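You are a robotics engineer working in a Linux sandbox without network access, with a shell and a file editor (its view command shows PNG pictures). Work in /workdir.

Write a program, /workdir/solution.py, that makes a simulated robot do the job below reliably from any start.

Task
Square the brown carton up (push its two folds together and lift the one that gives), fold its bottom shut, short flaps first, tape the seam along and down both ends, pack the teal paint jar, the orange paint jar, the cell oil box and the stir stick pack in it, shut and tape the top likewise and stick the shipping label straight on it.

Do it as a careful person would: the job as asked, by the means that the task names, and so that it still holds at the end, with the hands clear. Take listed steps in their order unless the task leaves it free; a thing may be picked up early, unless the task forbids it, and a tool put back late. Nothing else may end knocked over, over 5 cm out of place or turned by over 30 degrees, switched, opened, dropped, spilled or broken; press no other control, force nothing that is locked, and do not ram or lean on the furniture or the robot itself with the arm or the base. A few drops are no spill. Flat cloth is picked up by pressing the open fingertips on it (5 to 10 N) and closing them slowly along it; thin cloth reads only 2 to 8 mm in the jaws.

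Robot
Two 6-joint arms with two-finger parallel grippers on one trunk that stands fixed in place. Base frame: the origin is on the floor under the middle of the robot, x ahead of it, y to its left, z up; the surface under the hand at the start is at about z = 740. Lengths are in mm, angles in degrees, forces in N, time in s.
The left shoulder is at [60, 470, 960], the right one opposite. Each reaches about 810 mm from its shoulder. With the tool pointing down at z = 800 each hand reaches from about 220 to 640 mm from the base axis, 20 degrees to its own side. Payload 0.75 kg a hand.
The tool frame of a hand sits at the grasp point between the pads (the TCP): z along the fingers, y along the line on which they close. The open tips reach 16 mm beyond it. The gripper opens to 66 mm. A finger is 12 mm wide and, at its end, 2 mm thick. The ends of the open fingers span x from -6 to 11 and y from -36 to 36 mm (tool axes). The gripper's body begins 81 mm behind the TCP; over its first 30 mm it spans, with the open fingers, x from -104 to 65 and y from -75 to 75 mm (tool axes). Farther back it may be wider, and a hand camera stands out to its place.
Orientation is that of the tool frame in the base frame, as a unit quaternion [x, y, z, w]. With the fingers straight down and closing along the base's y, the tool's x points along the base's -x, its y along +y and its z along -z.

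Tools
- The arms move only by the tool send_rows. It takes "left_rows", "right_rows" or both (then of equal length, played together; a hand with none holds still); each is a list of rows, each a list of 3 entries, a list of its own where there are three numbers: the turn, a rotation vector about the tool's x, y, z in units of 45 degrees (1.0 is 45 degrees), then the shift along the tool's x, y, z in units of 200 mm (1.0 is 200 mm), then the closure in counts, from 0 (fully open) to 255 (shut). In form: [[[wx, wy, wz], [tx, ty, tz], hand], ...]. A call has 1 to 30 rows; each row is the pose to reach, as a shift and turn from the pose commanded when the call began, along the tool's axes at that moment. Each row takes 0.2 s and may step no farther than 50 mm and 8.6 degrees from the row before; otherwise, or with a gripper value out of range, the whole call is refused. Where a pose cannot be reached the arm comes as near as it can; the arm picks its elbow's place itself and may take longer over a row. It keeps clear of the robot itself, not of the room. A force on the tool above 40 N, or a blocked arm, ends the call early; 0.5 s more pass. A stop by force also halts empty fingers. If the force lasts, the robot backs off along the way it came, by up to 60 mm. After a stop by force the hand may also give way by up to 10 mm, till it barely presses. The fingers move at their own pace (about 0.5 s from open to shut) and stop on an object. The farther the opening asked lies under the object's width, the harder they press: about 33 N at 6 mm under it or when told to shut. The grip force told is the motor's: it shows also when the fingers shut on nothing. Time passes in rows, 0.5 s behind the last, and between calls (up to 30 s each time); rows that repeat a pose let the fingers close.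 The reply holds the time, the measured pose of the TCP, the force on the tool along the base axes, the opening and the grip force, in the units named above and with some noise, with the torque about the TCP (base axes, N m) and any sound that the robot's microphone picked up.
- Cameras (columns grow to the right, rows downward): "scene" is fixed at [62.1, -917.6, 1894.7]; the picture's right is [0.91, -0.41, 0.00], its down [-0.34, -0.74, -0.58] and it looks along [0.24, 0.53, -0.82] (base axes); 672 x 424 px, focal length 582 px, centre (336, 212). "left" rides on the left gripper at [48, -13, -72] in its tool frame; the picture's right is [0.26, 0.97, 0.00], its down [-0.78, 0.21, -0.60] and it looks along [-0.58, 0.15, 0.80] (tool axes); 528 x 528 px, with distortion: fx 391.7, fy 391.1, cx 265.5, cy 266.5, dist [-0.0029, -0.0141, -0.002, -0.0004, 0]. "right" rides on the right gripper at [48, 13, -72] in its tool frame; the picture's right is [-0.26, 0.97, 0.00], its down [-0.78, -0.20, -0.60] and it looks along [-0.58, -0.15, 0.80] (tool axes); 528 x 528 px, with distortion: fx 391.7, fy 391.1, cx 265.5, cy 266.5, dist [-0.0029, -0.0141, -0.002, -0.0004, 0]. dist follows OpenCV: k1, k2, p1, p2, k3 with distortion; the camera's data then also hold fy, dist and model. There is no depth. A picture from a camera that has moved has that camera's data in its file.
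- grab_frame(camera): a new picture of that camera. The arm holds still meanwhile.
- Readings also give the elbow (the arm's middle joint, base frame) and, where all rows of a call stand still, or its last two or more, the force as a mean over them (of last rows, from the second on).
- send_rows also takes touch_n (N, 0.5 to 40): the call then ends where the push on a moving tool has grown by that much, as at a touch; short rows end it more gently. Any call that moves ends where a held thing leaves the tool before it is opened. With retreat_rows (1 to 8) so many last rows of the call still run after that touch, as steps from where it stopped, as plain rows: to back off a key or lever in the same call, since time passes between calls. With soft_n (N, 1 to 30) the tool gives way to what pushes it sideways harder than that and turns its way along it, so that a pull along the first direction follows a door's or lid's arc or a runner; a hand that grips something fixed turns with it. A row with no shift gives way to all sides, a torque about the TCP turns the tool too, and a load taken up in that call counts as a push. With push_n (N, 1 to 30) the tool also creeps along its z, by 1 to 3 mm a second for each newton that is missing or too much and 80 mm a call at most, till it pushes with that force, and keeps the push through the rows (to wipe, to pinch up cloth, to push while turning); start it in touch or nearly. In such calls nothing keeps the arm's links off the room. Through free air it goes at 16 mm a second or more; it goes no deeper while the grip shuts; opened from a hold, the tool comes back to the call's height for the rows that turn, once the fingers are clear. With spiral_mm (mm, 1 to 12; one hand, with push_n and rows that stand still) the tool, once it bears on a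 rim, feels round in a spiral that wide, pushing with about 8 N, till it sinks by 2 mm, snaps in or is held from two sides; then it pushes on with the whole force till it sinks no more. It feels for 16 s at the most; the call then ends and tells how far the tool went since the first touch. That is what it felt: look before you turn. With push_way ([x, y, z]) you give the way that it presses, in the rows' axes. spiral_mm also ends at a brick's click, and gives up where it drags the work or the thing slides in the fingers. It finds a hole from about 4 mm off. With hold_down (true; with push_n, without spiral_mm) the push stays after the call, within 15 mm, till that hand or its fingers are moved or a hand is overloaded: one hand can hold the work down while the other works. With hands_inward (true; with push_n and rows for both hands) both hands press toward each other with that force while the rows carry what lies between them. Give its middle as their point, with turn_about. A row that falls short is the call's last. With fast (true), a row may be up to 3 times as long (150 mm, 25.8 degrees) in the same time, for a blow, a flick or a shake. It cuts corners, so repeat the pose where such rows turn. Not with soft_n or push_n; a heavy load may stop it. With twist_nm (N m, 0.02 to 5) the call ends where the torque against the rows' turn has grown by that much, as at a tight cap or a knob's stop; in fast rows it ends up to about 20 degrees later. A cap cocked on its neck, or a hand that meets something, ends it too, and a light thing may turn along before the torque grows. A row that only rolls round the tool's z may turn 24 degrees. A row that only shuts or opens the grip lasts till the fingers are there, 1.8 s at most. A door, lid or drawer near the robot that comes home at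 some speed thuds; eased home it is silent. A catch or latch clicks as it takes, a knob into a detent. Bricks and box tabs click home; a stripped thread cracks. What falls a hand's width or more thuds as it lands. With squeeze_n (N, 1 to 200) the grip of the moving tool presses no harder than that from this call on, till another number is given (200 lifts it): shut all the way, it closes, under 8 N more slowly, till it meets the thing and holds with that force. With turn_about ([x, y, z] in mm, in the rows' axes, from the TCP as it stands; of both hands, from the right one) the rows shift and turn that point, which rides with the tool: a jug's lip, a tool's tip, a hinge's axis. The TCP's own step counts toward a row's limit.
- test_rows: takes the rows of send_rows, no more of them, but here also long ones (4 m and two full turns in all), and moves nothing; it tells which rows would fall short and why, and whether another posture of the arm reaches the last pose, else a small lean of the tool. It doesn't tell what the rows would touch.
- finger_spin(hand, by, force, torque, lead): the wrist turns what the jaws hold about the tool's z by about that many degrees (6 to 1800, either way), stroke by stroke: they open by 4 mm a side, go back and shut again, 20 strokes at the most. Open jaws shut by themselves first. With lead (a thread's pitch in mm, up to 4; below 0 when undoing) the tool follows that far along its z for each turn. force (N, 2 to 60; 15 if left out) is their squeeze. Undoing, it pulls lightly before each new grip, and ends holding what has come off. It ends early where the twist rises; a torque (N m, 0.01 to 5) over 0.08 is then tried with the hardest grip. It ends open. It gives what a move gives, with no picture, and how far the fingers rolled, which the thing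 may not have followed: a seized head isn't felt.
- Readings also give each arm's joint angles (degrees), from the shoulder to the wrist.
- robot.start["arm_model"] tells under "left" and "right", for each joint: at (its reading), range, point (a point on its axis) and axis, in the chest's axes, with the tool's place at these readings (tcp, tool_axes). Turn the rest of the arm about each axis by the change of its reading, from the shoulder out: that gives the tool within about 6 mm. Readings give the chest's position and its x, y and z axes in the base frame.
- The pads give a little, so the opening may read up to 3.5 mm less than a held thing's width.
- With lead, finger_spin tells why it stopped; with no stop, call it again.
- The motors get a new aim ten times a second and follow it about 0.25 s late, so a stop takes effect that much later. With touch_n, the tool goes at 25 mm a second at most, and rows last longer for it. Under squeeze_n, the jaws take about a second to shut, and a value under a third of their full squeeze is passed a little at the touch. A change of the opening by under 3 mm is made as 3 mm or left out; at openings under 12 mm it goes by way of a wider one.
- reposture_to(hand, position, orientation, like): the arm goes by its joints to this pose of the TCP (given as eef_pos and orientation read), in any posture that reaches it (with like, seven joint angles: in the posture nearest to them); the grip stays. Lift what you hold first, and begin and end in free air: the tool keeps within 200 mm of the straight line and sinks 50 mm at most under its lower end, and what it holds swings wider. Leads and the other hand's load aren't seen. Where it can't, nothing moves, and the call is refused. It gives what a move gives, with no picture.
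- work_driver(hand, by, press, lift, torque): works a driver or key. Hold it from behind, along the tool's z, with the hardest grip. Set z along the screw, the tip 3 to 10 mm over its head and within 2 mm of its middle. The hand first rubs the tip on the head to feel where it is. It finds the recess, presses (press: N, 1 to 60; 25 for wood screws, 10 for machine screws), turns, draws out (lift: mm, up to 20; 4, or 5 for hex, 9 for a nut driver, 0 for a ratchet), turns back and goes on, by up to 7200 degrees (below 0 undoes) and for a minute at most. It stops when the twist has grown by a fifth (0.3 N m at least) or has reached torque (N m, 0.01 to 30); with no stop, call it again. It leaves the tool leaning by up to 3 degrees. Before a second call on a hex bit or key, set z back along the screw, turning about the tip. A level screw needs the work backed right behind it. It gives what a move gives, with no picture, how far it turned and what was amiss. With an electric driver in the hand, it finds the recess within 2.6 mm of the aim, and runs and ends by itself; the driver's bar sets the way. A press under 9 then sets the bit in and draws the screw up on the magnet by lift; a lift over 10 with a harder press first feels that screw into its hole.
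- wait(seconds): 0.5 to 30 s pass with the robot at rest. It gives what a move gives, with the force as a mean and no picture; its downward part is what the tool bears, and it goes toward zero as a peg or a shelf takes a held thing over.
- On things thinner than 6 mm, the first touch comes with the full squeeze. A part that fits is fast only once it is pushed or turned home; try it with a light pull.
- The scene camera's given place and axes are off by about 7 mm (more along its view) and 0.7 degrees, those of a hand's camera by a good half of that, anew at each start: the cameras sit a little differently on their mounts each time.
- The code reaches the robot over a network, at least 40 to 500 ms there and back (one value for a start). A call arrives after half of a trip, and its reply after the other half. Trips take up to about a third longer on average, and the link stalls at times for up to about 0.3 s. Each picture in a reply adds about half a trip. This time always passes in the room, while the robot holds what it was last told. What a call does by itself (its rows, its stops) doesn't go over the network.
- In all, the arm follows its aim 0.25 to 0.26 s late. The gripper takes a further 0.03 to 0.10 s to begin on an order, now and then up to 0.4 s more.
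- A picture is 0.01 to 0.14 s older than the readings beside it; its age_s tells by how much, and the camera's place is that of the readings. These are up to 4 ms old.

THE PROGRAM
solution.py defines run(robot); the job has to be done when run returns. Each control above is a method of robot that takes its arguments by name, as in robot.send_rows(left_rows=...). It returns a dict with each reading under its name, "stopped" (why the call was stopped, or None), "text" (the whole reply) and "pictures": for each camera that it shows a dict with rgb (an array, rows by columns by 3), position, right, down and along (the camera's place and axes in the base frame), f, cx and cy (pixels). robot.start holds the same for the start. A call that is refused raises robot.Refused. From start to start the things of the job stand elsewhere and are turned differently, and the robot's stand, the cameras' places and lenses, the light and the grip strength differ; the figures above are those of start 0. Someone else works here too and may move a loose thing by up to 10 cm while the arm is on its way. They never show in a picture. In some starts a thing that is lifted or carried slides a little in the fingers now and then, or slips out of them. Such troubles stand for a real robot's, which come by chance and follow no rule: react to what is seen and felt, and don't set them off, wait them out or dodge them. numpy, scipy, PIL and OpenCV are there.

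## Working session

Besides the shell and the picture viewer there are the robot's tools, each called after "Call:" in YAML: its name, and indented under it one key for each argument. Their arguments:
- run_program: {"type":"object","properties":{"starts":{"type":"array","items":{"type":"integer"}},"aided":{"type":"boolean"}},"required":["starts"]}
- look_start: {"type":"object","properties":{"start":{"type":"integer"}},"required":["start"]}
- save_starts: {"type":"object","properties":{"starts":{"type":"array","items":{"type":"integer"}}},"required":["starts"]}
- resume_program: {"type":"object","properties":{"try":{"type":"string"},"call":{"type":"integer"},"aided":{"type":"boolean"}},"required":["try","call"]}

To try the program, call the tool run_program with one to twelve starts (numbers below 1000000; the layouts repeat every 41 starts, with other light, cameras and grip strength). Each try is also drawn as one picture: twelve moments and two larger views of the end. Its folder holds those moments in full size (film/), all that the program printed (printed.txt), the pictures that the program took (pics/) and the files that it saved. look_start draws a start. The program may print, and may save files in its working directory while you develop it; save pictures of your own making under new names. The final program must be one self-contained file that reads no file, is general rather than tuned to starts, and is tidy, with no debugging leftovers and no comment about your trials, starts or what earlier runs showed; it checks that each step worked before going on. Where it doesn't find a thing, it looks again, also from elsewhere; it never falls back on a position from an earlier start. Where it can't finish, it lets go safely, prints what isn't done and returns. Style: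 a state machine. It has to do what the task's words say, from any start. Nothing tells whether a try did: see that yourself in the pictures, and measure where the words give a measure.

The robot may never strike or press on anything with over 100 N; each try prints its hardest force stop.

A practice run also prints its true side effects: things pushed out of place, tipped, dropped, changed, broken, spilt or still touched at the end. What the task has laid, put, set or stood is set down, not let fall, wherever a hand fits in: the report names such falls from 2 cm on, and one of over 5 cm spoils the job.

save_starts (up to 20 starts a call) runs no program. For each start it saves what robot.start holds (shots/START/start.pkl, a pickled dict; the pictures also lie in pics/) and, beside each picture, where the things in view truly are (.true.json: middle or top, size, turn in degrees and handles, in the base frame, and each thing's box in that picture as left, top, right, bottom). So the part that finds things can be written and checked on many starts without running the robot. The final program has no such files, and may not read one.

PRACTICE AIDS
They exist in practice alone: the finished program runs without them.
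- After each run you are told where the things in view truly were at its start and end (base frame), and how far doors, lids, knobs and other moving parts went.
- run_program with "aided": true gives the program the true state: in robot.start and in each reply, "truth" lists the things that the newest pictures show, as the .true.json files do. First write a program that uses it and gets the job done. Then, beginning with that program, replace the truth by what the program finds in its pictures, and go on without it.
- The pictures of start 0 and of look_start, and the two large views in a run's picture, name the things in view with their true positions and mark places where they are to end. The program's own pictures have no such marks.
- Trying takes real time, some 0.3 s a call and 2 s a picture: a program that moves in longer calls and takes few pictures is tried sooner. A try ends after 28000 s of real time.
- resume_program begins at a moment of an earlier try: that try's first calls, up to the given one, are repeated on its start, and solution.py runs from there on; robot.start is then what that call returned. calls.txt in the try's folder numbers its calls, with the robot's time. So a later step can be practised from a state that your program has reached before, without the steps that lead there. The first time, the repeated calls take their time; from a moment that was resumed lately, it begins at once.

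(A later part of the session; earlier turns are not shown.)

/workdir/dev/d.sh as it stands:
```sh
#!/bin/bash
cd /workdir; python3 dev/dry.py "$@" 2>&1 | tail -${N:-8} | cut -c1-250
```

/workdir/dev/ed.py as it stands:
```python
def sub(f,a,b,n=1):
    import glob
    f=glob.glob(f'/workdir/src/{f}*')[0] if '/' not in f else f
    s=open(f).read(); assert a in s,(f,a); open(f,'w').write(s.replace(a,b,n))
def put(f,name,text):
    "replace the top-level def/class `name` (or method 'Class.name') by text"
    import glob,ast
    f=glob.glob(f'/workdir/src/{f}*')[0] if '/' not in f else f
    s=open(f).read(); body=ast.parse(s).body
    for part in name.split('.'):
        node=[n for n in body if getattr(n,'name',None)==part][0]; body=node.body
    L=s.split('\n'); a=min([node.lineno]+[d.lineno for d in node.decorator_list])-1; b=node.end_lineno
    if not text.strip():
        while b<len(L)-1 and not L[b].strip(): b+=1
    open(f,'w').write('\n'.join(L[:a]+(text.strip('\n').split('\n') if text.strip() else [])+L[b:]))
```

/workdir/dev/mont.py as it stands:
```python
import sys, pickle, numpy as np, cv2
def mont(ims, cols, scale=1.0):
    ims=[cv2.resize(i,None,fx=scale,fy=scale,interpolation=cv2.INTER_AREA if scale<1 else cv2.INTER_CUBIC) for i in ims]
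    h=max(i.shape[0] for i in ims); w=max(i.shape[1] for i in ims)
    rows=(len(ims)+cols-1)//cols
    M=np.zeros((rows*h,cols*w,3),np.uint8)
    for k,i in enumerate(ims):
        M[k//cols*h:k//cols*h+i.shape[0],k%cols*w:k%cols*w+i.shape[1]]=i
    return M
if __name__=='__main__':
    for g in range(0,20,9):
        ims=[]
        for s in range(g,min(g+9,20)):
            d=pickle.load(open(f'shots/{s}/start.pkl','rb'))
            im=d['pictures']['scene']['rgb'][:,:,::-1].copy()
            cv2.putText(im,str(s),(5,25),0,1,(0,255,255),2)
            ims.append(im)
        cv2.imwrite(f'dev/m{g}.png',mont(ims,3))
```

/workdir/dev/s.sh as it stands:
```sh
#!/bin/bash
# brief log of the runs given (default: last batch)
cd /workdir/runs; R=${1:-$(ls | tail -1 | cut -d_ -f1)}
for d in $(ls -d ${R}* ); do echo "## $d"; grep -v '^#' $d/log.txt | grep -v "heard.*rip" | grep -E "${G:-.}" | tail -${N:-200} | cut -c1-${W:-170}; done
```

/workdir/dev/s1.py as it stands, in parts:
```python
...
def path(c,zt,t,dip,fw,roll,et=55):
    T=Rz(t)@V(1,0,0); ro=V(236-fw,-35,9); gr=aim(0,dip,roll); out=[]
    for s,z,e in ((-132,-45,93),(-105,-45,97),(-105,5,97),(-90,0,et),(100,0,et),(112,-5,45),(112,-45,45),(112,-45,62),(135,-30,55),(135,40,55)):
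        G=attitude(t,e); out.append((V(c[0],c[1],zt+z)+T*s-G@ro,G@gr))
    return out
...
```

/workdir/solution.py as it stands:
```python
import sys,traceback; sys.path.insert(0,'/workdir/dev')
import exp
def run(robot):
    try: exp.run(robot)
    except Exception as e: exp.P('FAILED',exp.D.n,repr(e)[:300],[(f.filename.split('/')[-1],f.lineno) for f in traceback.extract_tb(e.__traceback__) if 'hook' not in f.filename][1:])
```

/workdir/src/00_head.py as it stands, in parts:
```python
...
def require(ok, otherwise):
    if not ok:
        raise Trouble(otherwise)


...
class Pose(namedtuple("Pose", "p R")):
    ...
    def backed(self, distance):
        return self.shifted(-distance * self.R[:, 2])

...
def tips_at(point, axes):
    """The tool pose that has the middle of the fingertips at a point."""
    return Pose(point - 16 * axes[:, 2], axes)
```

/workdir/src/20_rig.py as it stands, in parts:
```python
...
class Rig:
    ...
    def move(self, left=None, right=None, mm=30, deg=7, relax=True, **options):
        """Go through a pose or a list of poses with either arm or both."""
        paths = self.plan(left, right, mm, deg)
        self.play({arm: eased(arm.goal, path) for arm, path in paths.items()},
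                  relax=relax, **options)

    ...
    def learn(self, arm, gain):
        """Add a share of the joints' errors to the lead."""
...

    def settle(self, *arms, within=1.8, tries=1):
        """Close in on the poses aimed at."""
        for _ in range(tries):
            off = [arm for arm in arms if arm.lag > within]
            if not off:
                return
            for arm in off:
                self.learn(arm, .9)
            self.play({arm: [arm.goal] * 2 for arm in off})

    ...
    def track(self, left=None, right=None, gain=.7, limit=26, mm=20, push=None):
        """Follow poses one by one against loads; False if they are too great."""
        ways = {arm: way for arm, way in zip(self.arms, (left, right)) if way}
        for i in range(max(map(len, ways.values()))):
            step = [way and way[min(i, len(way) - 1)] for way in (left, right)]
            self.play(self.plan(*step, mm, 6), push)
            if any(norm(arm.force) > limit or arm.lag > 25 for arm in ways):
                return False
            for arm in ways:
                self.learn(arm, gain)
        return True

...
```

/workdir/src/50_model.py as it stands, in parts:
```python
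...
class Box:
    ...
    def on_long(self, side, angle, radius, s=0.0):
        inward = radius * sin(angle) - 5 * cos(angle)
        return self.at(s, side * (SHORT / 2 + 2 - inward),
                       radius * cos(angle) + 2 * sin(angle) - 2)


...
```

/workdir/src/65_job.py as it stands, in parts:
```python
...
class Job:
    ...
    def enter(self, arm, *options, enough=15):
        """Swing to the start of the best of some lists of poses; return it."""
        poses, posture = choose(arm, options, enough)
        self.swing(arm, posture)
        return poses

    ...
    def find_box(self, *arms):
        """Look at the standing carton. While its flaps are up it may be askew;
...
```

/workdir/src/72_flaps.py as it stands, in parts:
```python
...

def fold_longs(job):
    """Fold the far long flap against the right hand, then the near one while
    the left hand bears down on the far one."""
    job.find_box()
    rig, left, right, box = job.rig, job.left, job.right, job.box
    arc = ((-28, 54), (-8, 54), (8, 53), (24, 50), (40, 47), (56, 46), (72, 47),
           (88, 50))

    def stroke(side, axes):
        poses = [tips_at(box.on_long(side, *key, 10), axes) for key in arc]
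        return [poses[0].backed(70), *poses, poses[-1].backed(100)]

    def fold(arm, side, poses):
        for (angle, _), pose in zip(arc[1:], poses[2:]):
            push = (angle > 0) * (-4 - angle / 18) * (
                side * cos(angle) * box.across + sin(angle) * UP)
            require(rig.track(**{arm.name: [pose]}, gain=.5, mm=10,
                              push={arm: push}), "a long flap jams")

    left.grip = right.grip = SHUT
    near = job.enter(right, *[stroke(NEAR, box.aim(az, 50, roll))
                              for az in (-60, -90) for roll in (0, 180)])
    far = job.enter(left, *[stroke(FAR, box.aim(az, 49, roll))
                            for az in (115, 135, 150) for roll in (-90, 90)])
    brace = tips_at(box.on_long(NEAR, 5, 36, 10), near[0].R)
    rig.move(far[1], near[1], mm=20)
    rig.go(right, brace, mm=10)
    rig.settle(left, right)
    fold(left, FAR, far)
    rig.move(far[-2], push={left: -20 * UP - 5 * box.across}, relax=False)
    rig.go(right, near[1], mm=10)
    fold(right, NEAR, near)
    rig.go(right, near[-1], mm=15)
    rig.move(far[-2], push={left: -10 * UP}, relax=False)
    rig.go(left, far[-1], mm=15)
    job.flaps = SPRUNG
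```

```bash
cd /workdir; grep -l "B:9[0-9],9[0-9],[678][0-9],[678][0-9]" runs/*/log.txt | tail -8; tail -14 runs/107_start46/log.txt | cut -c1-170
```

```text
runs/050_start7/log.txt
#231 r [309 -179 1021] e[-1 0 -1] F[1 0 -4] g30 W87 B:95,96,-1,-7 T:0,-,1,-
== fold bottom long flaps @231
#232 l [215 95 1114] e[1 0 -1] F[0 2 -1] g66 W87 B:95,96,-1,-7 T:0,-,1,-
#234 r [221 -231 1190] e[0 -1 0] F[1 0 -5] g66 W87 B:95,96,-1,-7
  loc #236 carton q76 [357 -122 140 1 -3 -6 88 88] d[-1 1 -1] W87 B:95,96,-1,-7
#237 r [274 -207 1028] e[1 -1 -1] F[4 4 2] g0 W87 B:95,96,-1,-7 T:0,0,1,-
#238 l [424 -23 1029] e[-2 1 0] F[-5 6 -2] g0 W87 B:95,96,-1,-7 T:0,-,1,0
#239 l [418 -32 964] e[0 1 0] F[1 0 4] g0 r [280 -199 962] e[-1 -2 -2] F[1 1 4] g0 W87 B:95,96,-1,-7 T:0,-,1,0
#240 r [280 -197 962] e[0 0 -2] F[-4 -4 -2] g0 W87 B:95,96,-1,-7 T:0,-,1,0
#241 l [405 -48 969] e[-2 -1 0] F[-6 8 -1] g0 r [292 -184 968] e[0 0 -1] F[-3 -4 -2] g0 W87 B:95,96,-1,-6 T:0,-,1,0
#242 l [405 -54 970] e[8 4 2] F[-5 10 0] g0 r [300 -174 966] e[-1 -1 -2] F[-5 -6 0] g0 W87 B:95,96,4,0 T:0,-,1,0
#243 l [404 -60 966] e[14 8 4] F[-3 10 3] g0 r [308 -164 960] e[-2 -1 -1] F[-8 -9 0] g0 W87 B:95,96,10,13 T:0,-,0,2
#244 l [403 -65 958] e[20 11 6] F[0 13 5] g0 r [316 -156 951] e[-1 -1 -2] F[-9 -12 2] g0 W87 B:95,96,14,30 T:0,-,0,5
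FAILED 244 Trouble('the long flaps jam') [('exp.py', 5), ('72_flaps.py', 160), ('00_head.py', 27)]
```

```bash
cd /workdir; grep -lE "[BT]:[0-9]+,[0-9]+,[4-8][0-9],[4-8][0-9]" runs/*/log.txt | tr '\n' ' '; echo; sed -n 1,26p runs/108_start46/log.txt | cut -c1-150; grep -E "B:" runs/050_start7/log.txt | head -30 | cut -c1-170
```

```text
runs/043_start7/log.txt runs/044_start7/log.txt runs/050_start7/log.txt runs/051_start7/log.txt runs/052_start7/log.txt runs/053_start7/log.txt runs/071_start7/log.txt runs/072_start7/log.txt runs/090_start7/log.txt runs/098_start7/log.txt 
resumed from /workdir/runs/107_start46/states.bin 231 dist 0.8
== fold bottom long flaps @231
#232 l [214 96 1114] e[0 0 -1] F[-3 5 -5] g66 W87 B:95,96,-1,-7 T:0,0,1,-
#234 r [222 -231 1189] e[0 -1 0] F[0 0 -4] g66 W87 B:95,96,-1,-7
  loc #236 carton q77 [357 -122 140 0 -3 -6 88 88] d[0 1 -1] W87 B:95,96,-1,-7
#237 r [273 -207 1027] e[-1 0 -1] F[4 6 3] g0 W87 B:95,96,-1,-7 T:0,0,1,-
#238 l [424 -24 1029] e[-2 1 0] F[-8 7 -2] g0 W87 B:95,96,-1,-7 T:0,-,1,0
#239 l [418 -33 963] e[0 1 0] F[1 -1 4] g0 r [280 -199 962] e[-1 -1 -2] F[0 0 5] g0 W87 B:95,96,-1,-7 T:0,-,1,0
#240 r [282 -197 962] e[0 0 -2] F[-4 -4 -3] g0 W87 B:95,96,-1,-7 T:0,-,1,0
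#241 l [407 -47 970] e[-1 0 1] F[-6 8 0] g0 r [292 -184 968] e[0 0 -1] F[-4 -4 -2] g0 W87 B:95,96,-1,-6 T:0,-,1,0
#242 l [394 -61 969] e[-4 -2 2] F[-3 11 0] g0 r [301 -174 966] e[-1 -1 -2] F[-6 -8 0] g0 W87 B:95,96,7,8 T:0,-,1,0
#243 l [394 -65 966] e[5 3 4] F[-1 12 5] g0 r [309 -165 959] e[-1 -1 -3] F[-9 -10 2] g0 W87 B:95,96,13,20 T:0,-,0,2
#244 l [390 -72 951] e[7 4 -1] F[0 11 4] g0 r [316 -157 950] e[0 -2 -3] F[-8 -11 2] g0 W87 B:95,96,14,50 T:0,-,0,8
#245 l [376 -82 937] e[-1 0 -6] F[4 2 7] g0 r [322 -151 939] e[0 -2 -4] F[-6 -9 0] g0 W87 B:95,96,6,78 T:0,-,0,4
#246 l [351 -98 926] e[-21 -9 -7] F[-1 0 6] g0 r [326 -143 929] e[-1 0 -3] F[-6 -6 0] g0 W87 B:94,96,1,70 T:0,-,0,2
#247 l [353 -98 916] e[-16 -5 -6] F[-2 -1 7] g0 r [330 -140 919] e[0 -1 -3] F[-5 -7 -1] g0 W87 B:92,96,0,76 T:0,-,0,2
#248 l [354 -98 908] e[-15 -5 -5] F[-5 -2 7] g0 r [330 -140 908] e[-1 -2 -4] F[1 1 4] g0 W87 B:92,96,-3,82 T:0,-,0,2
#249 l [385 -73 1021] e[2 2 -1] F[2 -3 -5] g0 r [315 -156 1023] e[-1 0 0] F[0 1 -5] g0 W87 B:92,96,-1,39
== tape bottom @249
#250 l [230 59 1153] e[0 0 0] F[1 -1 -4] g66 W87 B:92,96,-1,39
#252 r [218 -232 1183] e[-1 0 -2] F[-3 -5 -8] g66 W87 B:92,96,-1,39
  loc #254 carton q29,76,19,77 [384 -79 136 1 0 39 88 88] d[-1 0 -1] W87 B:92,96,-1,39
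#255 r [346 -657 1017] e[-1 1 -2] F[2 0 3] g66 W87 B:92,96,-1,39
  loc #257 tape g q90 [329 -784 -1] d[-2 -1 0] 
#258 r [378 -783 869] e[0 1 -1] F[0 -1 4] g66 W87 B:92,96,-1,39
  con #259 tape g q96 [330 -784 -1] d[-1 -1 0] 
#180 l p[ 309   38 1054] e[ 0 -4 -6] F[  4 -10   2] g66 W87 B:88,88,50,48 T:-1,-,1,0 in[351,-121,911,-92] 
#180 r p[ 397 -354 1110] e[ 2 -1 -8] F[-1  1 -4] g66 W87 B:88,88,50,48 T:-1,-,1,0 in[351,-121,911,-92] 
#182 r p[ 349 -122 1026] e[-2 -1  2] F[-5 -7 -3] g66 W87 B:88,88,50,48 T:-1,0,1,0 in[351,-121,911,-92] 
#183 r e[2 3 3] F[0 1 4] W87 B:88,88,50,48 T:-1,0,1,0 in[351,-121,911,-92] 
#184 r e[0 1 2] F[1 1 4] W87 B:88,88,50,48 T:-1,0,1,0 in[351,-121,911,-92] 
#185 r e[-1  0  2] F[1 1 6] W87 B:88,88,53,56 T:-1,0,1,0 in[351,-121,911,-92] 
#186 r e[1 0 4] F[2 2 9] W87 B:89,89,68,68 T:-1,0,0,1 in[352,-121,911,-92] 
#187 r e[2 0 4] F[ 2  2 12] W87 B:89,89,80,78 T:-1,0,0,1 in[352,-121,911,-92] 
#188 r e[-4  7 -2] F[ 5 10 12] W90 B:90,90,90,88 T:-1,0,0,0 in[351,-128,911,-92] 
#189 r e[-3  1 -2] F[ 4  7 10] W92 B:90,90,90,88 T:-1,0,0,2 in[356,-147,911,-86] 
#190 r e[-1 -3 -2] F[4 9 8] W92 B:90,90,89,88 T:-1,0,0,1 in[362,-160,911,-80] 
#191 r e[-2  0 -2] F[ 5 10  7] W92 B:89,89,89,86 T:-1,0,0,1 in[362,-165,911,-78] 
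#192 r e[ 1  0 -1] F[4 6 6] W92 B:89,89,89,86 T:-1,0,0,0 in[365,-174,911,-74] 
#193 r e[ 0  0 -1] F[ 6 10  6] W92 B:89,89,88,86 T:-1,0,0,0 in[365,-175,911,-74] 
#194 r p[ 366 -187 1036] e[ 0  1 -8] F[ 0 -1 -5] g66 W89 B:87,87,52,50 T:-1,0,0,0 in[360,-178,911,-70] 
#195 r p[ 440 -433  985] e[ 1  2 -4] F[9 2 2] g66 W89 B:87,87,52,50 T:-1,0,-,- in[360,-178,911,-70] 
#196 r p[ 400 -557  956] e[ 0  3 -4] F[ 6 -1  1] g66 W89 B:87,87,52,50 T:-1,0,-,- in[360,-178,911,-70] 
#199 l p[ 364 -165 1014] e[-1  2 -4] F[-11  16  -2] g66 W89 B:87,87,52,50 T:-,-,-,- in[360,-178,911,-70] 
#200 l e[-1 -2  8] F[ 1 -2  4] W89 B:87,87,52,50 T:-,-,-,- in[360,-178,911,-70] 
#201 l e[-2  0  3] F[ 2 -3  3] W89 B:87,87,52,50 T:-,-,-,0 in[360,-178,911,-70] 
#202 l e[ 0 -1  3] F[0 0 4] W89 B:87,87,57,50 T:-,-,-,0 in[360,-178,911,-70] 
#203 l e[2 0 5] F[ 2 -1  5] W89 B:88,88,64,52 T:-,-,-,0 in[360,-178,911,-70] 
#204 l e[6 2 6] F[ 3 -4  7] W89 B:88,88,72,60 T:-1,-,-,0 in[360,-178,911,-70] 
#205 l e[6 1 8] F[2 0 9] W89 B:89,89,79,74 T:-1,-,-,0 in[359,-178,911,-70] 
#206 l e[ 0 -1  7] F[-2  2 11] W89 B:89,89,83,88 T:-1,-,-,0 in[359,-178,911,-70] 
#207 l e[-7 -5 10] F[ 5 -6 13] W89 B:90,90,84,90 T:-,-,0,0 in[360,-178,911,-70] 
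#210 r p[ 398 -582  885] e[1 4 0] F[ 1 -1  3] g66 W89 B:90,90,84,90 T:-,0,0,- in[360,-178,911,-70] 
#212 r p[ 402 -582  801] e[4 5 1] F[ 2 -1  2] g66 W89 B:90,90,84,90 T:-,0,0,- in[360,-178,911,-70] 
#213 r p[ 397 -585  800] e[4 6 1] F[3 0 3] g66 W89 B:90,90,84,90 T:-,0,0,- in[360,-178,911,-70] 
#215 r e[-3  1  0] F[ 0 -1  3] W89 B:90,90,84,90 T:-,0,0,- in[360,-178,911,-70] 
```

```bash
cd /workdir; python3 - <<'E'
import sys; sys.path.insert(0,'dev')
from ed import *
sub('20',"def settle(self, *arms, within=1.8, tries=1):","def settle(self, *arms, within=1.8, tries=1, gain=.9):")
sub('20',"self.learn(arm, .9)","self.learn(arm, gain)")
put('72','fold_longs','''
def fold_longs(job):
    """Fold the far long flap against the right hand, then the near one while
    the left hand bears down on the far one."""
    job.find_box()
    rig, left, right, box = job.rig, job.left, job.right, job.box

    def stroke(side, axes):
        poses = [tips_at(box.on_long(side, angle, radius, 10), axes)
                 for angle, radius in ((-28, 56), (42, 63), (58, 55), (88, 50))]
        return [poses[0].backed(70), *poses, poses[-1].backed(100)]

    def fold(arm, side, poses):
        """Push level until the crease has yielded, and only then down."""
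        rig.go(arm, poses[2], mm=10, push={arm: -4.5 * side * box.across})
        rig.settle(arm, within=8, tries=5, gain=.5)
        require(arm.lag < 12, "a long flap does not give")
        rig.go(arm, poses[3:-1], mm=7, push={arm: -10 * UP})

    left.grip = right.grip = SHUT
    near = job.enter(right, *[stroke(NEAR, box.aim(az, 50, roll))
                              for az in (-60, -90) for roll in (0, 180)])
    far = job.enter(left, *[stroke(FAR, box.aim(az, 49, roll))
                            for az in (115, 135, 150) for roll in (-90, 90)])
    rig.move(far[1], near[1], mm=20)
    rig.go(right, tips_at(box.on_long(NEAR, 8, 36, 10), near[0].R), mm=10)
    rig.settle(left, right)
    fold(left, FAR, far)
    rig.move(far[-2], push={left: -20 * UP - 4 * box.across})
    rig.go(right, near[1], mm=10)
    fold(right, NEAR, near)
    rig.move(far[-2], push={left: -10 * UP})
    rig.move(far[-1], near[-1], mm=15)
    job.flaps = SPRUNG
''')
E
dev/d.sh 107_start46 231
```

```text
dry end 732
```

Call:
resume_program:
  try: "107_start46"
  call: 229
  aided: true

```text
start 46: the program ran to its end; ended at 1084 s after 292 calls; force stops 0; side effects: order board was pushed out of place; picture: runs/110_start46/film.png
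truly, at the start (base frame, mm): brown carton middle [457.0, -317.0, 742.0], turned -59.0 degrees; teal paint jar middle [445.0, 121.0, 769.0], turned -96.0 degrees; brown carton inside top [419.0, -340.0, 818.0], turned -59.0 degrees; orange paint jar middle [434.0, 21.0, 769.0], turned -96.0 degrees; cell oil box middle [347.0, 146.0, 766.0], turned -96.0 degrees; stir stick pack middle [336.0, 44.0, 761.0], turned -96.0 degrees; shipping label middle [564.0, -69.0, 815.0], turned -80.0 degrees; order board middle [385.0, 77.0, 744.0], turned -96.0 degrees; brown carton left bottom flap middle [369.0, -335.0, 748.0], turned to 0.0 degrees (shut 90.0, open 0.0); brown carton front bottom flap middle [381.0, -362.0, 742.0], turned to 0.0 degrees (shut 90.0, open 0.0); brown carton left wall middle [441.0, -291.0, 748.0], turned to 2.0 degrees (shut 90.0, open 0.0); rumpled yellow t-shirt middle [607.0, 133.0, 776.0], its own corners (two of the hem, then the upper outer ends) [[607.0, 213.0, 742.0], [618.0, 140.0, 742.0], [515.0, 86.0, 741.0], [690.0, 188.0, 741.0]], the middle of its top edge [594.0, 51.0, 745.0], 19% lying open; label feeder middle [589.0, -65.0, 777.0], turned -80.0 degrees; brown carton left top flap middle [514.0, -247.0, 748.0], turned to 0.0 degrees (shut 90.0, open 0.0); brown carton front top flap middle [533.0, -271.0, 742.0], turned to 0.0 degrees (shut 90.0, open 0.0); brown carton back bottom flap middle [458.0, -491.0, 751.0], turned to 0.0 degrees (shut 90.0, open 0.0)
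truly, at the end (base frame, mm): brown carton middle [412.0, -206.0, 792.0], turned -79.0 degrees; teal paint jar middle [379.0, -195.0, 767.0], turned -92.0 degrees; orange paint jar middle [308.0, -213.0, 767.0], turned 89.0 degrees; stir stick pack middle [382.0, -29.0, 753.0], turned 10.0 degrees; shipping label middle [564.0, -69.0, 815.0], turned -80.0 degrees; brown carton left wall middle [316.0, -117.0, 792.0], turned to 89.0 degrees (shut 90.0, open 0.0); brown carton left top flap middle [316.0, -117.0, 877.0], turned to 0.0 degrees (shut 90.0, open 0.0); brown carton left bottom flap middle [324.0, -155.0, 746.0], turned to 90.0 degrees (shut 90.0, open 0.0); order board middle [388.0, 145.0, 744.0], turned -97.0 degrees; brown carton front bottom flap middle [375.0, -213.0, 742.0], turned to 90.3 degrees (shut 90.0, open 0.0); brown carton back bottom flap middle [299.0, -231.0, 742.0], turned to 90.3 degrees (shut 90.0, open 0.0); brown carton back wall middle [262.0, -238.0, 792.0], turned to 91.0 degrees (shut 90.0, open 0.0); brown carton front top flap middle [413.0, -205.0, 881.0], turned to -1.5 degrees (shut 90.0, open 0.0); brown carton back top flap middle [262.0, -238.0, 881.0], turned to 0.1 degrees (shut 90.0, open 0.0); label feeder middle [589.0, -65.0, 777.0], turned -80.0 degrees; brown carton right wall middle [358.0, -327.0, 792.0], turned to 89.0 degrees (shut 90.0, open 0.0)
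truly, parts that move: brown carton left bottom flap turns from 90 (shut) to 0 (open) degrees: 0 at the start, 0 to 95.1 on the way, 90 at the end; brown carton front bottom flap turns from 90 (shut) to 0 (open) degrees: 0 at the start, -1.2 to 90.5 on the way, 90.3 at the end; brown carton left wall turns from 90 (shut) to 0 (open) degrees: 2 at the start, 2 to 89 on the way, 89 at the end; brown carton left top flap turns from 90 (shut) to 0 (open) degrees: 0 at the start, 0 to 0 on the way, 0 at the end; brown carton front top flap turns from 90 (shut) to 0 (open) degrees: 0 at the start, -3.4 to 4.9 on the way, -1.5 at the end; brown carton back bottom flap turns from 90 (shut) to 0 (open) degrees: 0 at the start, -7.8 to 90.6 on the way, 90.3 at the end; brown carton right bottom flap turns from 90 (shut) to 0 (open) degrees: 96.3 at the start, 90 to 96.3 on the way, 90 at the end; brown carton right wall turns from 90 (shut) to 0 (open) degrees: 87.4 at the start, 87.4 to 89 on the way, 89 at the end
```

```bash
cd /workdir; d=$(ls -d runs/* | tail -1); sed -n 5,24p $d/log.txt | cut -c1-140; N=30 dev/s.sh
```

```text
  loc #236 carton q75 [357 -122 140 0 -3 -6 88 88] d[0 1 -1] W87 B:95,96,-1,-7
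#237 r [251 -233 1018] e[0 0 -1] F[3 4 2] g0 W87 B:95,96,-1,-7 T:0,0,1,-
#238 l [429 13 1020] e[-1 1 2] F[-10 8 -4] g0 W87 B:95,96,-1,-7 T:0,-,1,0
#239 l [419 -33 968] e[0 0 3] F[-7 7 0] g0 r [280 -199 963] e[-1 -1 -2] F[0 0 4] g0 W87 B:95,96,-1,-7 T:0,-,1,0
#240 r [299 -175 951] e[-1 -1 -2] F[-4 -5 0] g0 W87 B:95,96,0,-7 T:0,-,1,0
#241 l [420 -33 966] e[1 0 1] F[-6 6 1] g0 r [301 -173 954] e[1 1 1] F[-1 -2 1] g0 W87 B:95,96,0,-7 T:0,-,1,0
#242 l [388 -80 968] e[14 6 3] F[-3 14 0] g0 W87 B:92,96,8,30 T:0,-,1,0
#243 l [383 -82 968] e[8 4 3] F[1 9 1] g0 W87 B:92,96,10,34 T:0,-,1,0
#244 l [379 -83 967] e[5 3 2] F[0 11 1] g0 W87 B:92,96,10,37 T:0,-,1,0
#245 l [364 -94 918] e[-3 0 -3] F[6 -5 11] g0 W88 B:92,96,2,90 T:0,-,0,2
#246 l [364 -94 918] e[-4 1 -3] F[1 2 13] g0 W88 B:92,96,2,90 T:0,-,0,2
#247 r [280 -198 964] e[0 0 -1] F[5 6 -1] g0 W88 B:92,96,1,90 T:0,-,1,1
#248 r [322 -146 960] e[-3 -1 -5] F[-9 -11 -2] g0 W88 B:92,96,37,90 T:0,-,0,4
#249 r [331 -135 924] e[-2 1 4] F[-2 0 15] g0 W88 B:93,96,90,90 T:0,-,4,-1
#250 l [359 -97 917] e[-8 -3 -3] F[-5 3 8] g0 W88 B:93,96,90,90 T:0,-,4,0
#251 l [383 -30 995] e[-1 1 -1] F[8 -8 -1] g0 r [289 -187 996] e[-2 -1 -1] F[5 4 1] g0 W89 B:92,96,49,53 T:0,-,1,0
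== tape bottom @251
#252 l [230 60 1151] e[0 1 -2] F[4 -8 5] g66 W89 B:92,96,49,53 T:0,0,1,-
#254 r [190 -267 1150] e[0 0 -1] F[0 0 -5] g66 W89 B:92,96,49,53 T:0,-,1,0
  loc #256 carton q80 [350 -115 142 -2 51 54 81 83] d[-1 1 -1] W89 B:92,96,49,53 T:0,-,1,-
## 110_start46
== tape bottom @251
  loc #256 carton q80 [350 -115 142 -2 51 54 81 83] d[-1 1 -1] W89 B:92,96,49,53 T:0,-,1,-
  loc #259 tape g q90 [329 -784 -1] d[-2 -1 0] 
  con #261 tape g q96 [330 -784 -1] d[-1 -1 0] 
    heard 312 snap
  loc #325 carton q73 [349 -104 143 -1 87 87 83 83] d[-1 1 -1] W89 B:93,96,90,90
== turn over @323
== pack @344
  loc #351 carton q75 [350 -221 95 -1 2 4 1 6] d[-1 -3 -1] W89 B:92,-,-,90
  loc #354 teal p q62 [455 187 1] d[1 -1 0] 
  con #357 teal p q68 [455 187 6] d[1 -1 0] 
  loc #373 teal p q63 [331 -14 5] d[-1 -1 0] 
  con #377 teal p q90 [330 -13 2] d[-1 0 0] 
  loc #395 carton q80 [349 -221 95 -1 2 4 1 5] d[-1 -3 -1] W89 B:91,-,-,90
  loc #398 orange q67 [441 89 1] d[-1 1 0] 
  con #401 orange q89 [442 88 4] d[-1 0 0] 
  loc #418 orange q58,57,0,0 [333 -16 5] d[-1 -1 0] 
  con #422 orange q90 [332 -16 6] d[-2 -1 0] 
  loc #441 carton q81 [350 -221 95 -1 1 4 0 6] d[-1 -3 -1] W89 B:90,93,-,-
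  loc #444 cell o q75 [360 215 173] d[3 0 0] 
  con #447 cell o q92 [358 215 172] d[1 0 -1] 
  loc #464 cell o q73 [334 -13 6] d[0 1 0] 
  con #467 cell o q92 [332 -14 5] d[-1 0 -1] 
  loc #492 carton q83 [342 -225 101 -1 1 2 0 1] d[-8 -7 5] W89 B:90,-,-,90 T:0,-1,-1,0
  loc #495 stir s q57,56,32,14 [345 109 83] d[1 -3 0] 
  con #498 stir s q93 [345 114 83] d[1 2 0] 
  loc #514 stir s q77 [303 -22 10] d[0 1 0] 
  MOVED? d[-84 8 0]
  con #518 stir s q22
FAILED 523 Trouble('the stir stick pack is not held') [('exp.py', 5), ('76_pack.py', 181), ('76_pack.py', 167), ('76_pack.py', 101), ('00_head.py', 27)]
```

View /workdir/runs/110_start46/film.png

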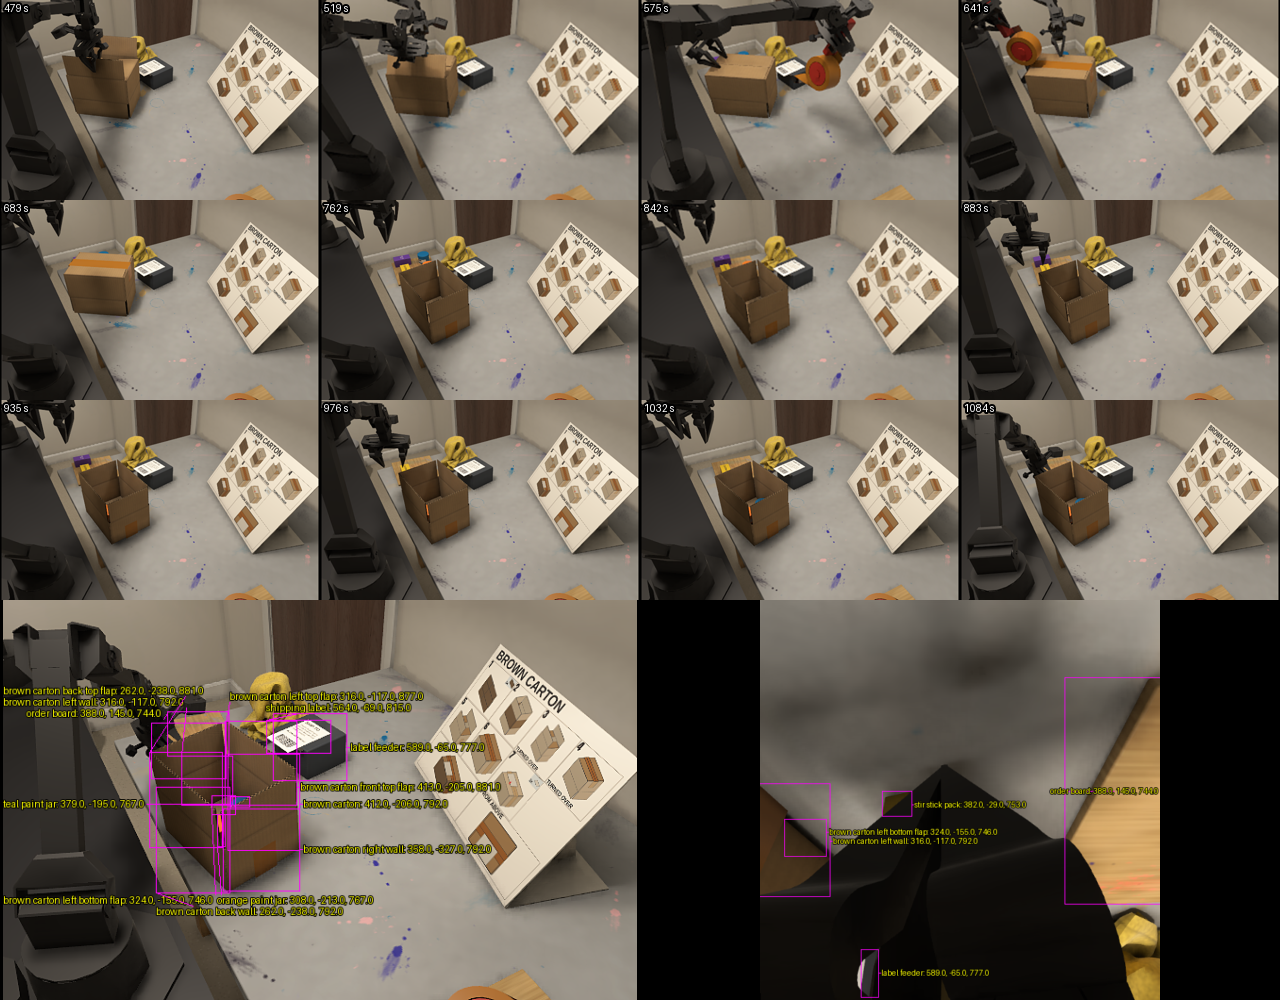

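```bash
cd /workdir; d=runs/110_start46; awk -F'[# ]' '$2>=468' $d/log.txt | grep '^#' | sed 's/ W[0-9-].*//' | cut -c1-70 | paste - - | column -t -s$'\t'
```

```text
bash: column: command not found
```

```bash
cd /workdir; cat > dev/l.sh <<'E'
#!/bin/bash
# per-call lines: l.sh RUN FROM TO
d=$(ls -d /workdir/runs/$1* | head -1); grep '^#' $d/log.txt | awk -F'[# ]' -v a=$2 -v b=$3 '$2>=a&&$2<=b' | if [ -z "$A" ]; then sed 's/ W[0-9-].*//'; else cat; fi | cut -c1-${W:-150}
E
chmod +x dev/l.sh; dev/l.sh 110 472 487; A=1 dev/l.sh 110 267 322 | sed 's/ T:.*//' | awk 'NR%2==0'
```

```text
#472 r [336 -13 783] e[1 1 1] F[2 3 -6] g39
#473 r [375 -240 962] e[-2 0 0] F[5 7 0] g39
#474 r [376 -261 818] e[-3 0 -1] F[0 1 3] g39
#475 r [376 -262 791] e[-2 0 0] F[1 2 2] g39
#476 r [377 -262 790] e[-1 0 -1] F[-4 -4 2] g39
#477 r [380 -261 781] e[1 1 2] F[2 2 6] g39
#478 r [386 -256 779] e[7 6 10] F[-3 -3 18] g39
#479 r [386 -255 779] e[8 6 10] F[-6 -6 16] g49
#480 r [381 -261 798] e[3 0 -1] F[4 2 -6] g49
#481 r [376 -293 793] e[-2 3 1] F[0 4 4] g0
#482 r [377 -296 791] e[-2 0 -1] F[0 4 3] g0
#483 r [378 -296 778] e[-1 0 1] F[-1 3 7] g0
#484 r [380 -291 778] e[3 -8 1] F[-6 -10 10] g0
#485 r [379 -278 778] e[3 -5 1] F[-3 -6 6] g0
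#486 r [375 -291 790] e[-3 5 -2] F[4 6 -6] g0
#487 r [376 -241 962] e[0 -1 0] F[1 0 -4] g0
#268 l [301 -75 1004] e[0 1 1] F[-1 0 4] g66 W89 B:92,96,49,53
#270 l [300 -76 962] e[-1 0 1] F[1 -1 5] g66 W89 B:92,96,51,53
#272 l [300 -78 941] e[0 -2 4] F[-1 -1 7] g66 W89 B:92,96,69,69
#274 l [302 -77 927] e[1 -1 4] F[0 0 11] g66 W89 B:92,96,86,86
#277 r [516 -227 1110] e[-1 -1 -3] F[2 0 -8] g22 W89 B:93,96,90,90
#279 r [501 -213 1036] e[0 1 -1] F[2 0 -8] g22 W89 B:93,96,90,90
#281 r [486 -200 1039] e[-1 2 0] F[-2 -6 -7] g23 W89 B:93,96,90,90
#283 r [487 -201 1075] e[0 1 0] F[6 -3 -10] g23 W89 B:93,96,90,90
#285 r [487 -204 1094] e[0 -2 0] F[12 5 0] g22 W89 B:93,96,90,90
#287 r [449 -171 1122] e[1 1 0] F[10 8 1] g22 W89 B:93,96,90,90
#289 r [399 -135 1114] e[-1 -1 0] F[5 6 3] g22 W89 B:93,96,90,90
#291 l [300 -74 952] e[0 2 -1] F[1 -2 -4] g66 W89 B:94,96,90,90
#293 l [371 -63 948] e[0 0 -1] F[-8 9 -1] g0 W89 B:94,96,90,90
#295 l [372 -63 918] e[0 0 0] F[-2 1 14] g0 W89 B:94,96,90,90
#297 r [315 -66 1112] e[0 1 1] F[0 -4 1] g22 W89 B:94,96,90,90
#299 r [251 -17 1107] e[0 1 2] F[0 -8 -2] g22 W89 B:94,96,90,90
#301 r [215 10 1106] e[-1 1 3] F[1 -8 -7] g22 W89 B:94,96,90,90
#303 r [178 40 1063] e[-1 1 1] F[3 -12 -7] g22 W89 B:93,96,90,90
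#305 r [175 42 1056] e[0 0 3] F[-3 -6 -5] g23 W89 B:93,96,90,90
#307 r [175 42 1022] e[0 0 3] F[-5 4 1] g23 W89 B:93,96,90,90
#309 r [193 25 1019] e[-6 2 3] F[-8 16 -2] g23 W89 B:93,96,90,90
#311 r [220 2 1045] e[-12 5 12] F[-9 12 8] g23 W89 B:93,96,90,90
#313 l [380 -17 969] e[-1 1 -2] F[8 -8 -2] g0 W89 B:93,96,90,90
#315 r [377 -784 869] e[-1 0 -1] F[1 -1 0] g22 W89 B:93,96,90,90
#317 r [375 -784 760] e[-3 0 1] F[-4 4 4] g22 W89 B:93,96,90,90
#319 r [377 -784 870] e[-2 1 0] F[0 0 -6] g66 W89 B:93,96,90,90
```

```bash
cd /workdir; dev/l.sh 110 383 390; dev/l.sh 110 428 436; grep -n "Good(" -A0 src_ctx9/*.py; grep -l "cell" runs/0[789]*/log.txt | tr '\n' ' '; ls dev runs/110_start46 | tr '\n' ' ' | cut -c1-900
```

```text
#383 r [390 -208 967] e[-2 -1 -1] F[7 7 -1] g53
#384 r [391 -200 827] e[-1 -2 -1] F[2 1 3] g53
#385 r [390 -199 799] e[-1 0 -1] F[1 2 2] g53
#386 r [390 -200 788] e[-2 -1 0] F[1 2 2] g53
#387 r [392 -198 778] e[1 1 0] F[1 2 3] g53
#388 r [391 -199 777] e[0 0 -1] F[0 0 4] g63
#389 r [391 -199 807] e[0 0 -1] F[1 -1 -6] g63
#390 r [391 -206 967] e[-2 1 -1] F[1 0 -5] g63
#429 r [320 -214 968] e[-1 0 0] F[-2 -2 -2] g52
#430 r [318 -207 829] e[-2 -2 1] F[2 0 2] g52
#431 r [319 -206 801] e[-1 -1 1] F[1 -1 2] g52
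#432 r [319 -206 788] e[-1 -1 0] F[2 1 2] g52
#433 r [319 -206 778] e[-1 0 0] F[0 -1 3] g52
#434 r [318 -205 778] e[-2 0 0] F[1 1 9] g64
#435 r [320 -204 809] e[0 1 1] F[1 0 -6] g64
#436 r [320 -214 968] e[-1 0 0] F[1 0 -5] g64
src_ctx9/50_model.py:44:    Good("teal paint jar", TEAL, (54, 54, 42), True, (-17, 41, 10), -90, 68),
src_ctx9/50_model.py:45:    Good("orange paint jar", ORANGE, (54, 54, 42), True, (-17, -25, 10), 90, 68),
src_ctx9/50_model.py:46:    Good("cell oil box", PURPLE, (75, 40, 36), False, (43, 22, 7), -90, 67),
src_ctx9/50_model.py:47:    Good("stir stick pack", YELLOW, (105, 40, 26), False, (-8, 7, 49), -90, 80))
runs/094_start7/log.txt runs/095_start7/log.txt runs/096_start7/log.txt runs/097_start7/log.txt runs/098_start7/log.txt dev: __pycache__ a.png b.png ba.py calrun.py caltest.py cam.py core.py d.sh dry.py dry2.py ed.py exp.py fitk.py fr.py g.sh genposes.py hook.py id.py kin.py l.sh last.sh layouts.py lib.py log.sh logs.sh m0.png m18.png m2.py m25.png m9.png mont.py pm.py reg.py rep.py s.sh s1.py seq.py sites.json tab.py vt.py why.py  runs/110_start46: L233_left.pkl L233_left.png L235_right.pkl L235_right.png L236_scene.pkl L236_scene.png L253_left.pkl L253_left.png L255_right.pkl L255_right.png L256_scene.pkl L256_scene.png L258_right.pkl L258_right.png L259_scene.pkl L259_scene.png L261_right.pkl L261_right.png L321_left.pkl L321_left.png L324_right.pkl L324_right.png L325_scene.pkl L325_scene.png L347_left.pkl L347_left.png L350_right.pkl L350_right.png L351_scene.pkl L351_scene.png L353_left.pkl L353_left.png L354_scene.pkl L354_scene.png L357_left.pkl L357_left.png L372_right.pkl L372_right.png L373_sce
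```

```bash
cd /workdir; for r in 095 096 097; do echo $r; grep -E "^#.* r \[3[0-9][0-9] -1[0-9][0-9] (7[0-9][0-9]|80[0-9])\].* g(39|40|38|49)" runs/${r}_start7/log.txt | sed 's/ W[0-9-].*//' | head -8; done; cat dev/pm.py; python3 - <<'E'
import cv2
a=cv2.imread('start0/pics/000_scene.png'); print(a.shape)
E
```

```text
095
096
097
#!/usr/bin/env python3
# usage: pm.py out cols scale files...
import sys; sys.path.insert(0,'/workdir/dev')
from mont import *
import os
out,cols,sc=sys.argv[1],int(sys.argv[2]),float(sys.argv[3])
ims=[]
for f in sys.argv[4:]:
    im=cv2.imread(f); cv2.putText(im,os.path.basename(f)[:-4],(4,18),0,0.6,(0,255,255),2); ims.append(im)
cv2.imwrite(out,mont(ims,cols,sc))
(424, 672, 3)
```

```bash
cd /workdir; grep -E " g(39|40|38|49)" runs/09[5-7]_start7/log.txt | grep " r " | sed 's/ W[0-9-].*//; s/runs.//; s/_start7.log.txt//' | awk '{z=$5; sub(/\]/,"",z); if (z<800) print}' | tail -22; python3 dev/pm.py dev/a.png 2 1 runs/110_start46/L467_right.png runs/110_start46/L444_scene.png
```

```text
(no output)
```

```bash
cd /workdir; tail -32 runs/096_start7/log.txt | cut -c1-150 | sed 's/ W[0-9-].*//' | head -5; grep -n "cell" runs/09[4-7]_start7/log.txt | cut -c1-220 | sed 's/ W[0-9-].*//' | tail -8
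```

```text
resumed from /workdir/runs/095_start7/states.bin 473 dist 0.5
shorts 525 [75.0, 87.5, -0.4, -0.4]
    [('teal', '[-24 51]', 743.0, 6, -84), ('oran', '[-20 -25]', 743.0, 5, 93), ('cell', '[33 29]', 747.0, 0, -82), ('stir', '[-17 15]', 786.0, 5, 8)] 
carried 537 [75.0, 87.5, -0.4, 0.6]
    [('teal', '[-32 43]', 743.0, 6, -33), ('oran', '[-27 -32]', 743.0, 5, 146), ('cell', '[25 23]', 747.0, 0, -31), ('stir', '[-24 8]', 786.0, 5, 60)]
runs/094_start7/log.txt:11:    [('teal', '[-16 42]', 743.0, 6, -90), ('oran', '[-15 -32]', 743.0, 6, 90), ('cell', '[211 0]', 740.0, 0, -85)]
runs/095_start7/log.txt:3:    [('teal', '[-18 42]', 743.0, 7, -86), ('oran', '[-15 -34]', 743.0, 5, 91), ('cell', '[39 19]', 747.0, 0, -84)]
runs/095_start7/log.txt:5:    [('teal', '[-18 42]', 743.0, 7, -86), ('oran', '[-15 -34]', 743.0, 5, 91), ('cell', '[39 19]', 747.0, 0, -84), ('stir', '[213 3]', 740.0, 0, 5)]
runs/095_start7/log.txt:7:    [('teal', '[-18 42]', 743.0, 7, -86), ('oran', '[-15 -34]', 743.0, 5, 91), ('cell', '[39 19]', 747.0, 0, -84), ('stir', '[-12 5]', 786.0, 6, 5)]
runs/096_start7/log.txt:3:    [('teal', '[-24 51]', 743.0, 6, -84), ('oran', '[-20 -25]', 743.0, 5, 93), ('cell', '[33 29]', 747.0, 0, -82), ('stir', '[-17 15]', 786.0, 5, 8)]
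runs/096_start7/log.txt:5:    [('teal', '[-32 43]', 743.0, 6, -33), ('oran', '[-27 -32]', 743.0, 5, 146), ('cell', '[25 23]', 747.0, 0, -31), ('stir', '[-24 8]', 786.0, 5, 60)]
runs/097_start7/log.txt:6:    [('teal', '[-25 42]', 743.0, 9, -83), ('oran', '[-17 -34]', 743.0, 7, 89), ('cell', '[37 22]', 747.0, 0, -84), ('stir', '[-8 6]', 785.0, 7, 6)]
```

View /workdir/dev/a.png

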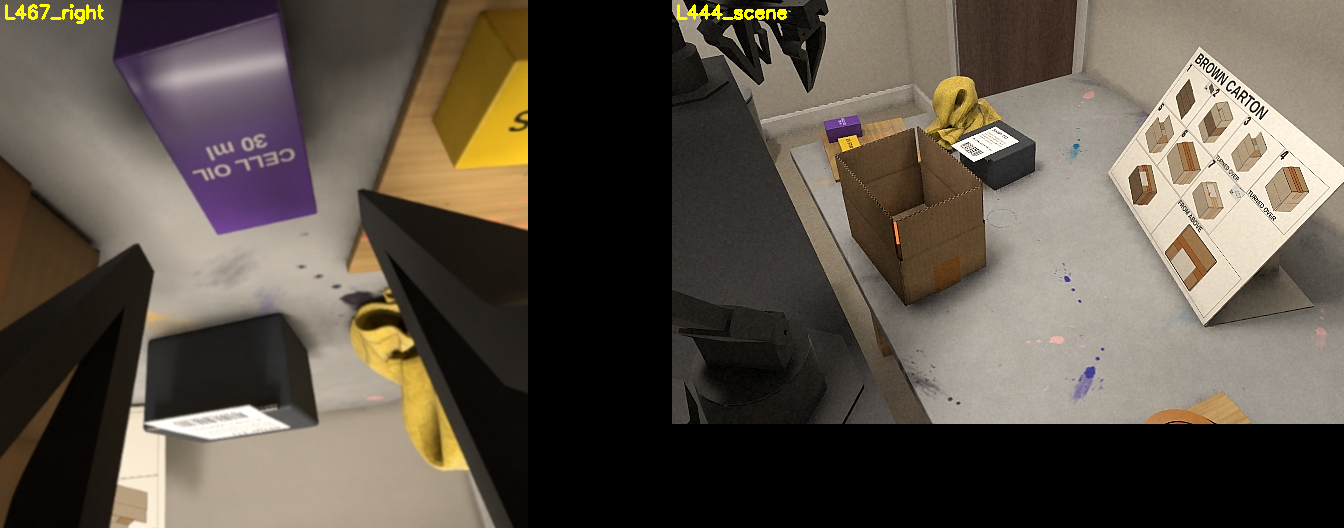

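```bash
cd /workdir; python3 dev/pm.py dev/a.png 3 .8 runs/110_start46/L321_left.png runs/110_start46/L324_right.png runs/110_start46/L325_scene.png; sed -n 1,60p src/30_calib.py; cat dev/dry.py | head -60
```

```text
# ---------------------------------------------------------------- cameras

def camera_pose(picture):
    u, _, v = np.linalg.svd(np.c_[picture["right"], picture["down"],
                                  picture["along"]])
    return Pose(vec(*picture["position"]), u @ v)


class View:
    """A picture with its camera's pose (x right, y down, z along)."""

    def __init__(self, picture, arm):
        self.arm = arm
        self.lens = np.array([[picture["f"], 0, picture["cx"]],
                              [0, picture.get("fy", picture["f"]),
                               picture["cy"]], [0, 0, 1]])
        self.rgb = cv2.undistort(
            np.ascontiguousarray(picture["rgb"], np.uint8), self.lens,
            np.array(picture.get("dist", np.zeros(5)), float))
        self.grey = None                # how this camera shows the table
        self.pose = self.mount = camera_pose(picture)
        if arm:
            self.mount = arm.mount
            self.raw = arm.nearby(arm.q - arm.offset,
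                                  self.pose.then(arm.mount.inverse()))

    def correct(self, errors):
        """Set the pose for the joints' offsets and the mount's errors."""
        shift, tilt = errors[-6:-3], errors[-3:]
        self.pose = self.mount.then(Pose(shift, turn(tilt)))
        if self.arm:
            self.q = self.raw + errors[:6]
            self.tool = self.arm.forward(self.q)
            self.pose = self.tool.then(self.pose)

    def twists(self):
        """The camera's shift (mm) and turn (rad) per unit of each error."""
        by_mount = np.kron(np.diag([1, np.radians(1)]), self.pose.R)
        if not self.arm:
            return by_mount
        by_joint = self.arm.jacobian(self.q, self.pose.p) * np.radians(
            np.repeat([1000, 1], 3))[:, None]
        return np.c_[by_joint, by_mount]

    def flat(self, pixels):
        """Picture coordinates at unit depth."""
        return (np.array(pixels) - self.lens[:2, 2]) / self.lens.diagonal()[:2]

    def rays(self, flat):
        rays = np.c_[flat, np.ones(len(flat))] @ self.pose.R.T
        return rays / norm(rays, axis=1, keepdims=True)

    def pixels(self, points):
        local = self.pose.local(points) @ self.lens.T
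        return np.where(local[..., 2:] > 10,
                        local[..., :2] / np.maximum(local[..., 2:], 10), -1e4)


def features(view):
    """Distinct spots of a picture, apart from the fingers."""
#!/usr/bin/env python3
# usage: dry.py RUN CALL | dry.py START  -- kinematic dry run of solution.py (lines starting with ! and failures are shown; -v all)
import sys,os,json,pickle,runpy; sys.path.insert(0,'/workdir/dev')
from hook import *
import hook,core
args=[a for a in sys.argv[1:] if a!='-v']
class Fake:
    class Refused(Exception): pass
    def __init__(s,r): s.start=r; s.r=dict(r); s.A={h:Arm(h) for h in('left','right')}
    def reply(s): s.r=dict(s.r); s.r['t']+=1; s.r['stopped']=None; s.r['heard']=None; return s.r
    def put(s,h):
        a=getattr(D.job.rig,h); q=a.goal-a.offset; p=a.forward(q); s.r=dict(s.r)
        s.r[h+'_eef_pos']=p.p.tolist(); s.r[h+'_orientation']=Rotation.from_matrix(p.R).as_quat().tolist(); s.r[h+'_joint angles']=np.insert(q,2,0).tolist(); s.r[h+'_ft_force']=[0,0,0]
        s.r[h+'_finger_gap']=max(66*(1-a.grip/255),getattr(D,'fakegap',0))
    def send_rows(s,**kw):
        for h in s.A:
            if kw.get(h+'_rows'): s.put(h)
        return s.reply()
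    def reposture_to(s,**kw): return s.reply()
    def wait(s,**kw): return s.reply()
    def grab_frame(s,camera):
        pic=dict(PICS[camera])
        if camera!='scene':
            a=getattr(D.job.rig,camera); c=a.told.then(a.mount); pic.update(position=c.p,right=c.R[:,0],down=c.R[:,1],along=c.R[:,2])
        return dict(pictures={camera:pic},truth=list(D.T.values() and [dict(t) for t in D.T.values()]))
st=args[0].split('start')[-1]; st=int(st)%41
r=pickle.load(open(f'/workdir/shots/{st}/start.pkl','rb')); PICS=r['pictures']
if len(args)>1: r=pickle.loads([v for n,k,v in load(f'/workdir/runs/{args[0]}/states.bin') if n==int(args[1])][-1])[3]
else:
    r['truth']=[t for c in ('scene','left','right') for t in json.load(open(f'/workdir/shots/{st}/pics/000_{c}.true.json'))['things']]
    core.adjust=lambda v:(np.zeros(30),np.zeros(30),1,np.zeros((1,3))+740)
if len(args)>1 and not r.get('truth'): r['truth']=[]
hook.FAKEGUN=dict(name='red tape gun',handles=[[358,-578,777]],yaw=-12,centre=[453,-581,770],n=0,fixed=1)
core.fit=lambda shape,guess,views,*a:Fit(1,np.array(guess,float))
core.search=lambda shape,views,*v,**k:Fit(1,vec(*true_values(shape,[0]*3),*v))
core.from_above=lambda views,colour,places:np.ones(np.shape(places)[:-1])
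core.slits=lambda v,f,a:-a; core.table_edge=lambda v:232
core.require=lambda ok,msg: ok or P('   (would fail:',msg,')')
os.makedirs('/tmp/dry',exist_ok=True); os.chdir('/tmp/dry'); os.system('rm -f /tmp/dry/*'); D.dry=True
if len(args)>1: r['t']=r['t']
runpy.run_path('/workdir/solution.py')['run'](Fake(r))
print(''.join(l for l in open('log.txt') if '-v' in sys.argv or l.startswith(('!','FAILED'))),end=''); print('dry end',D.n)
```

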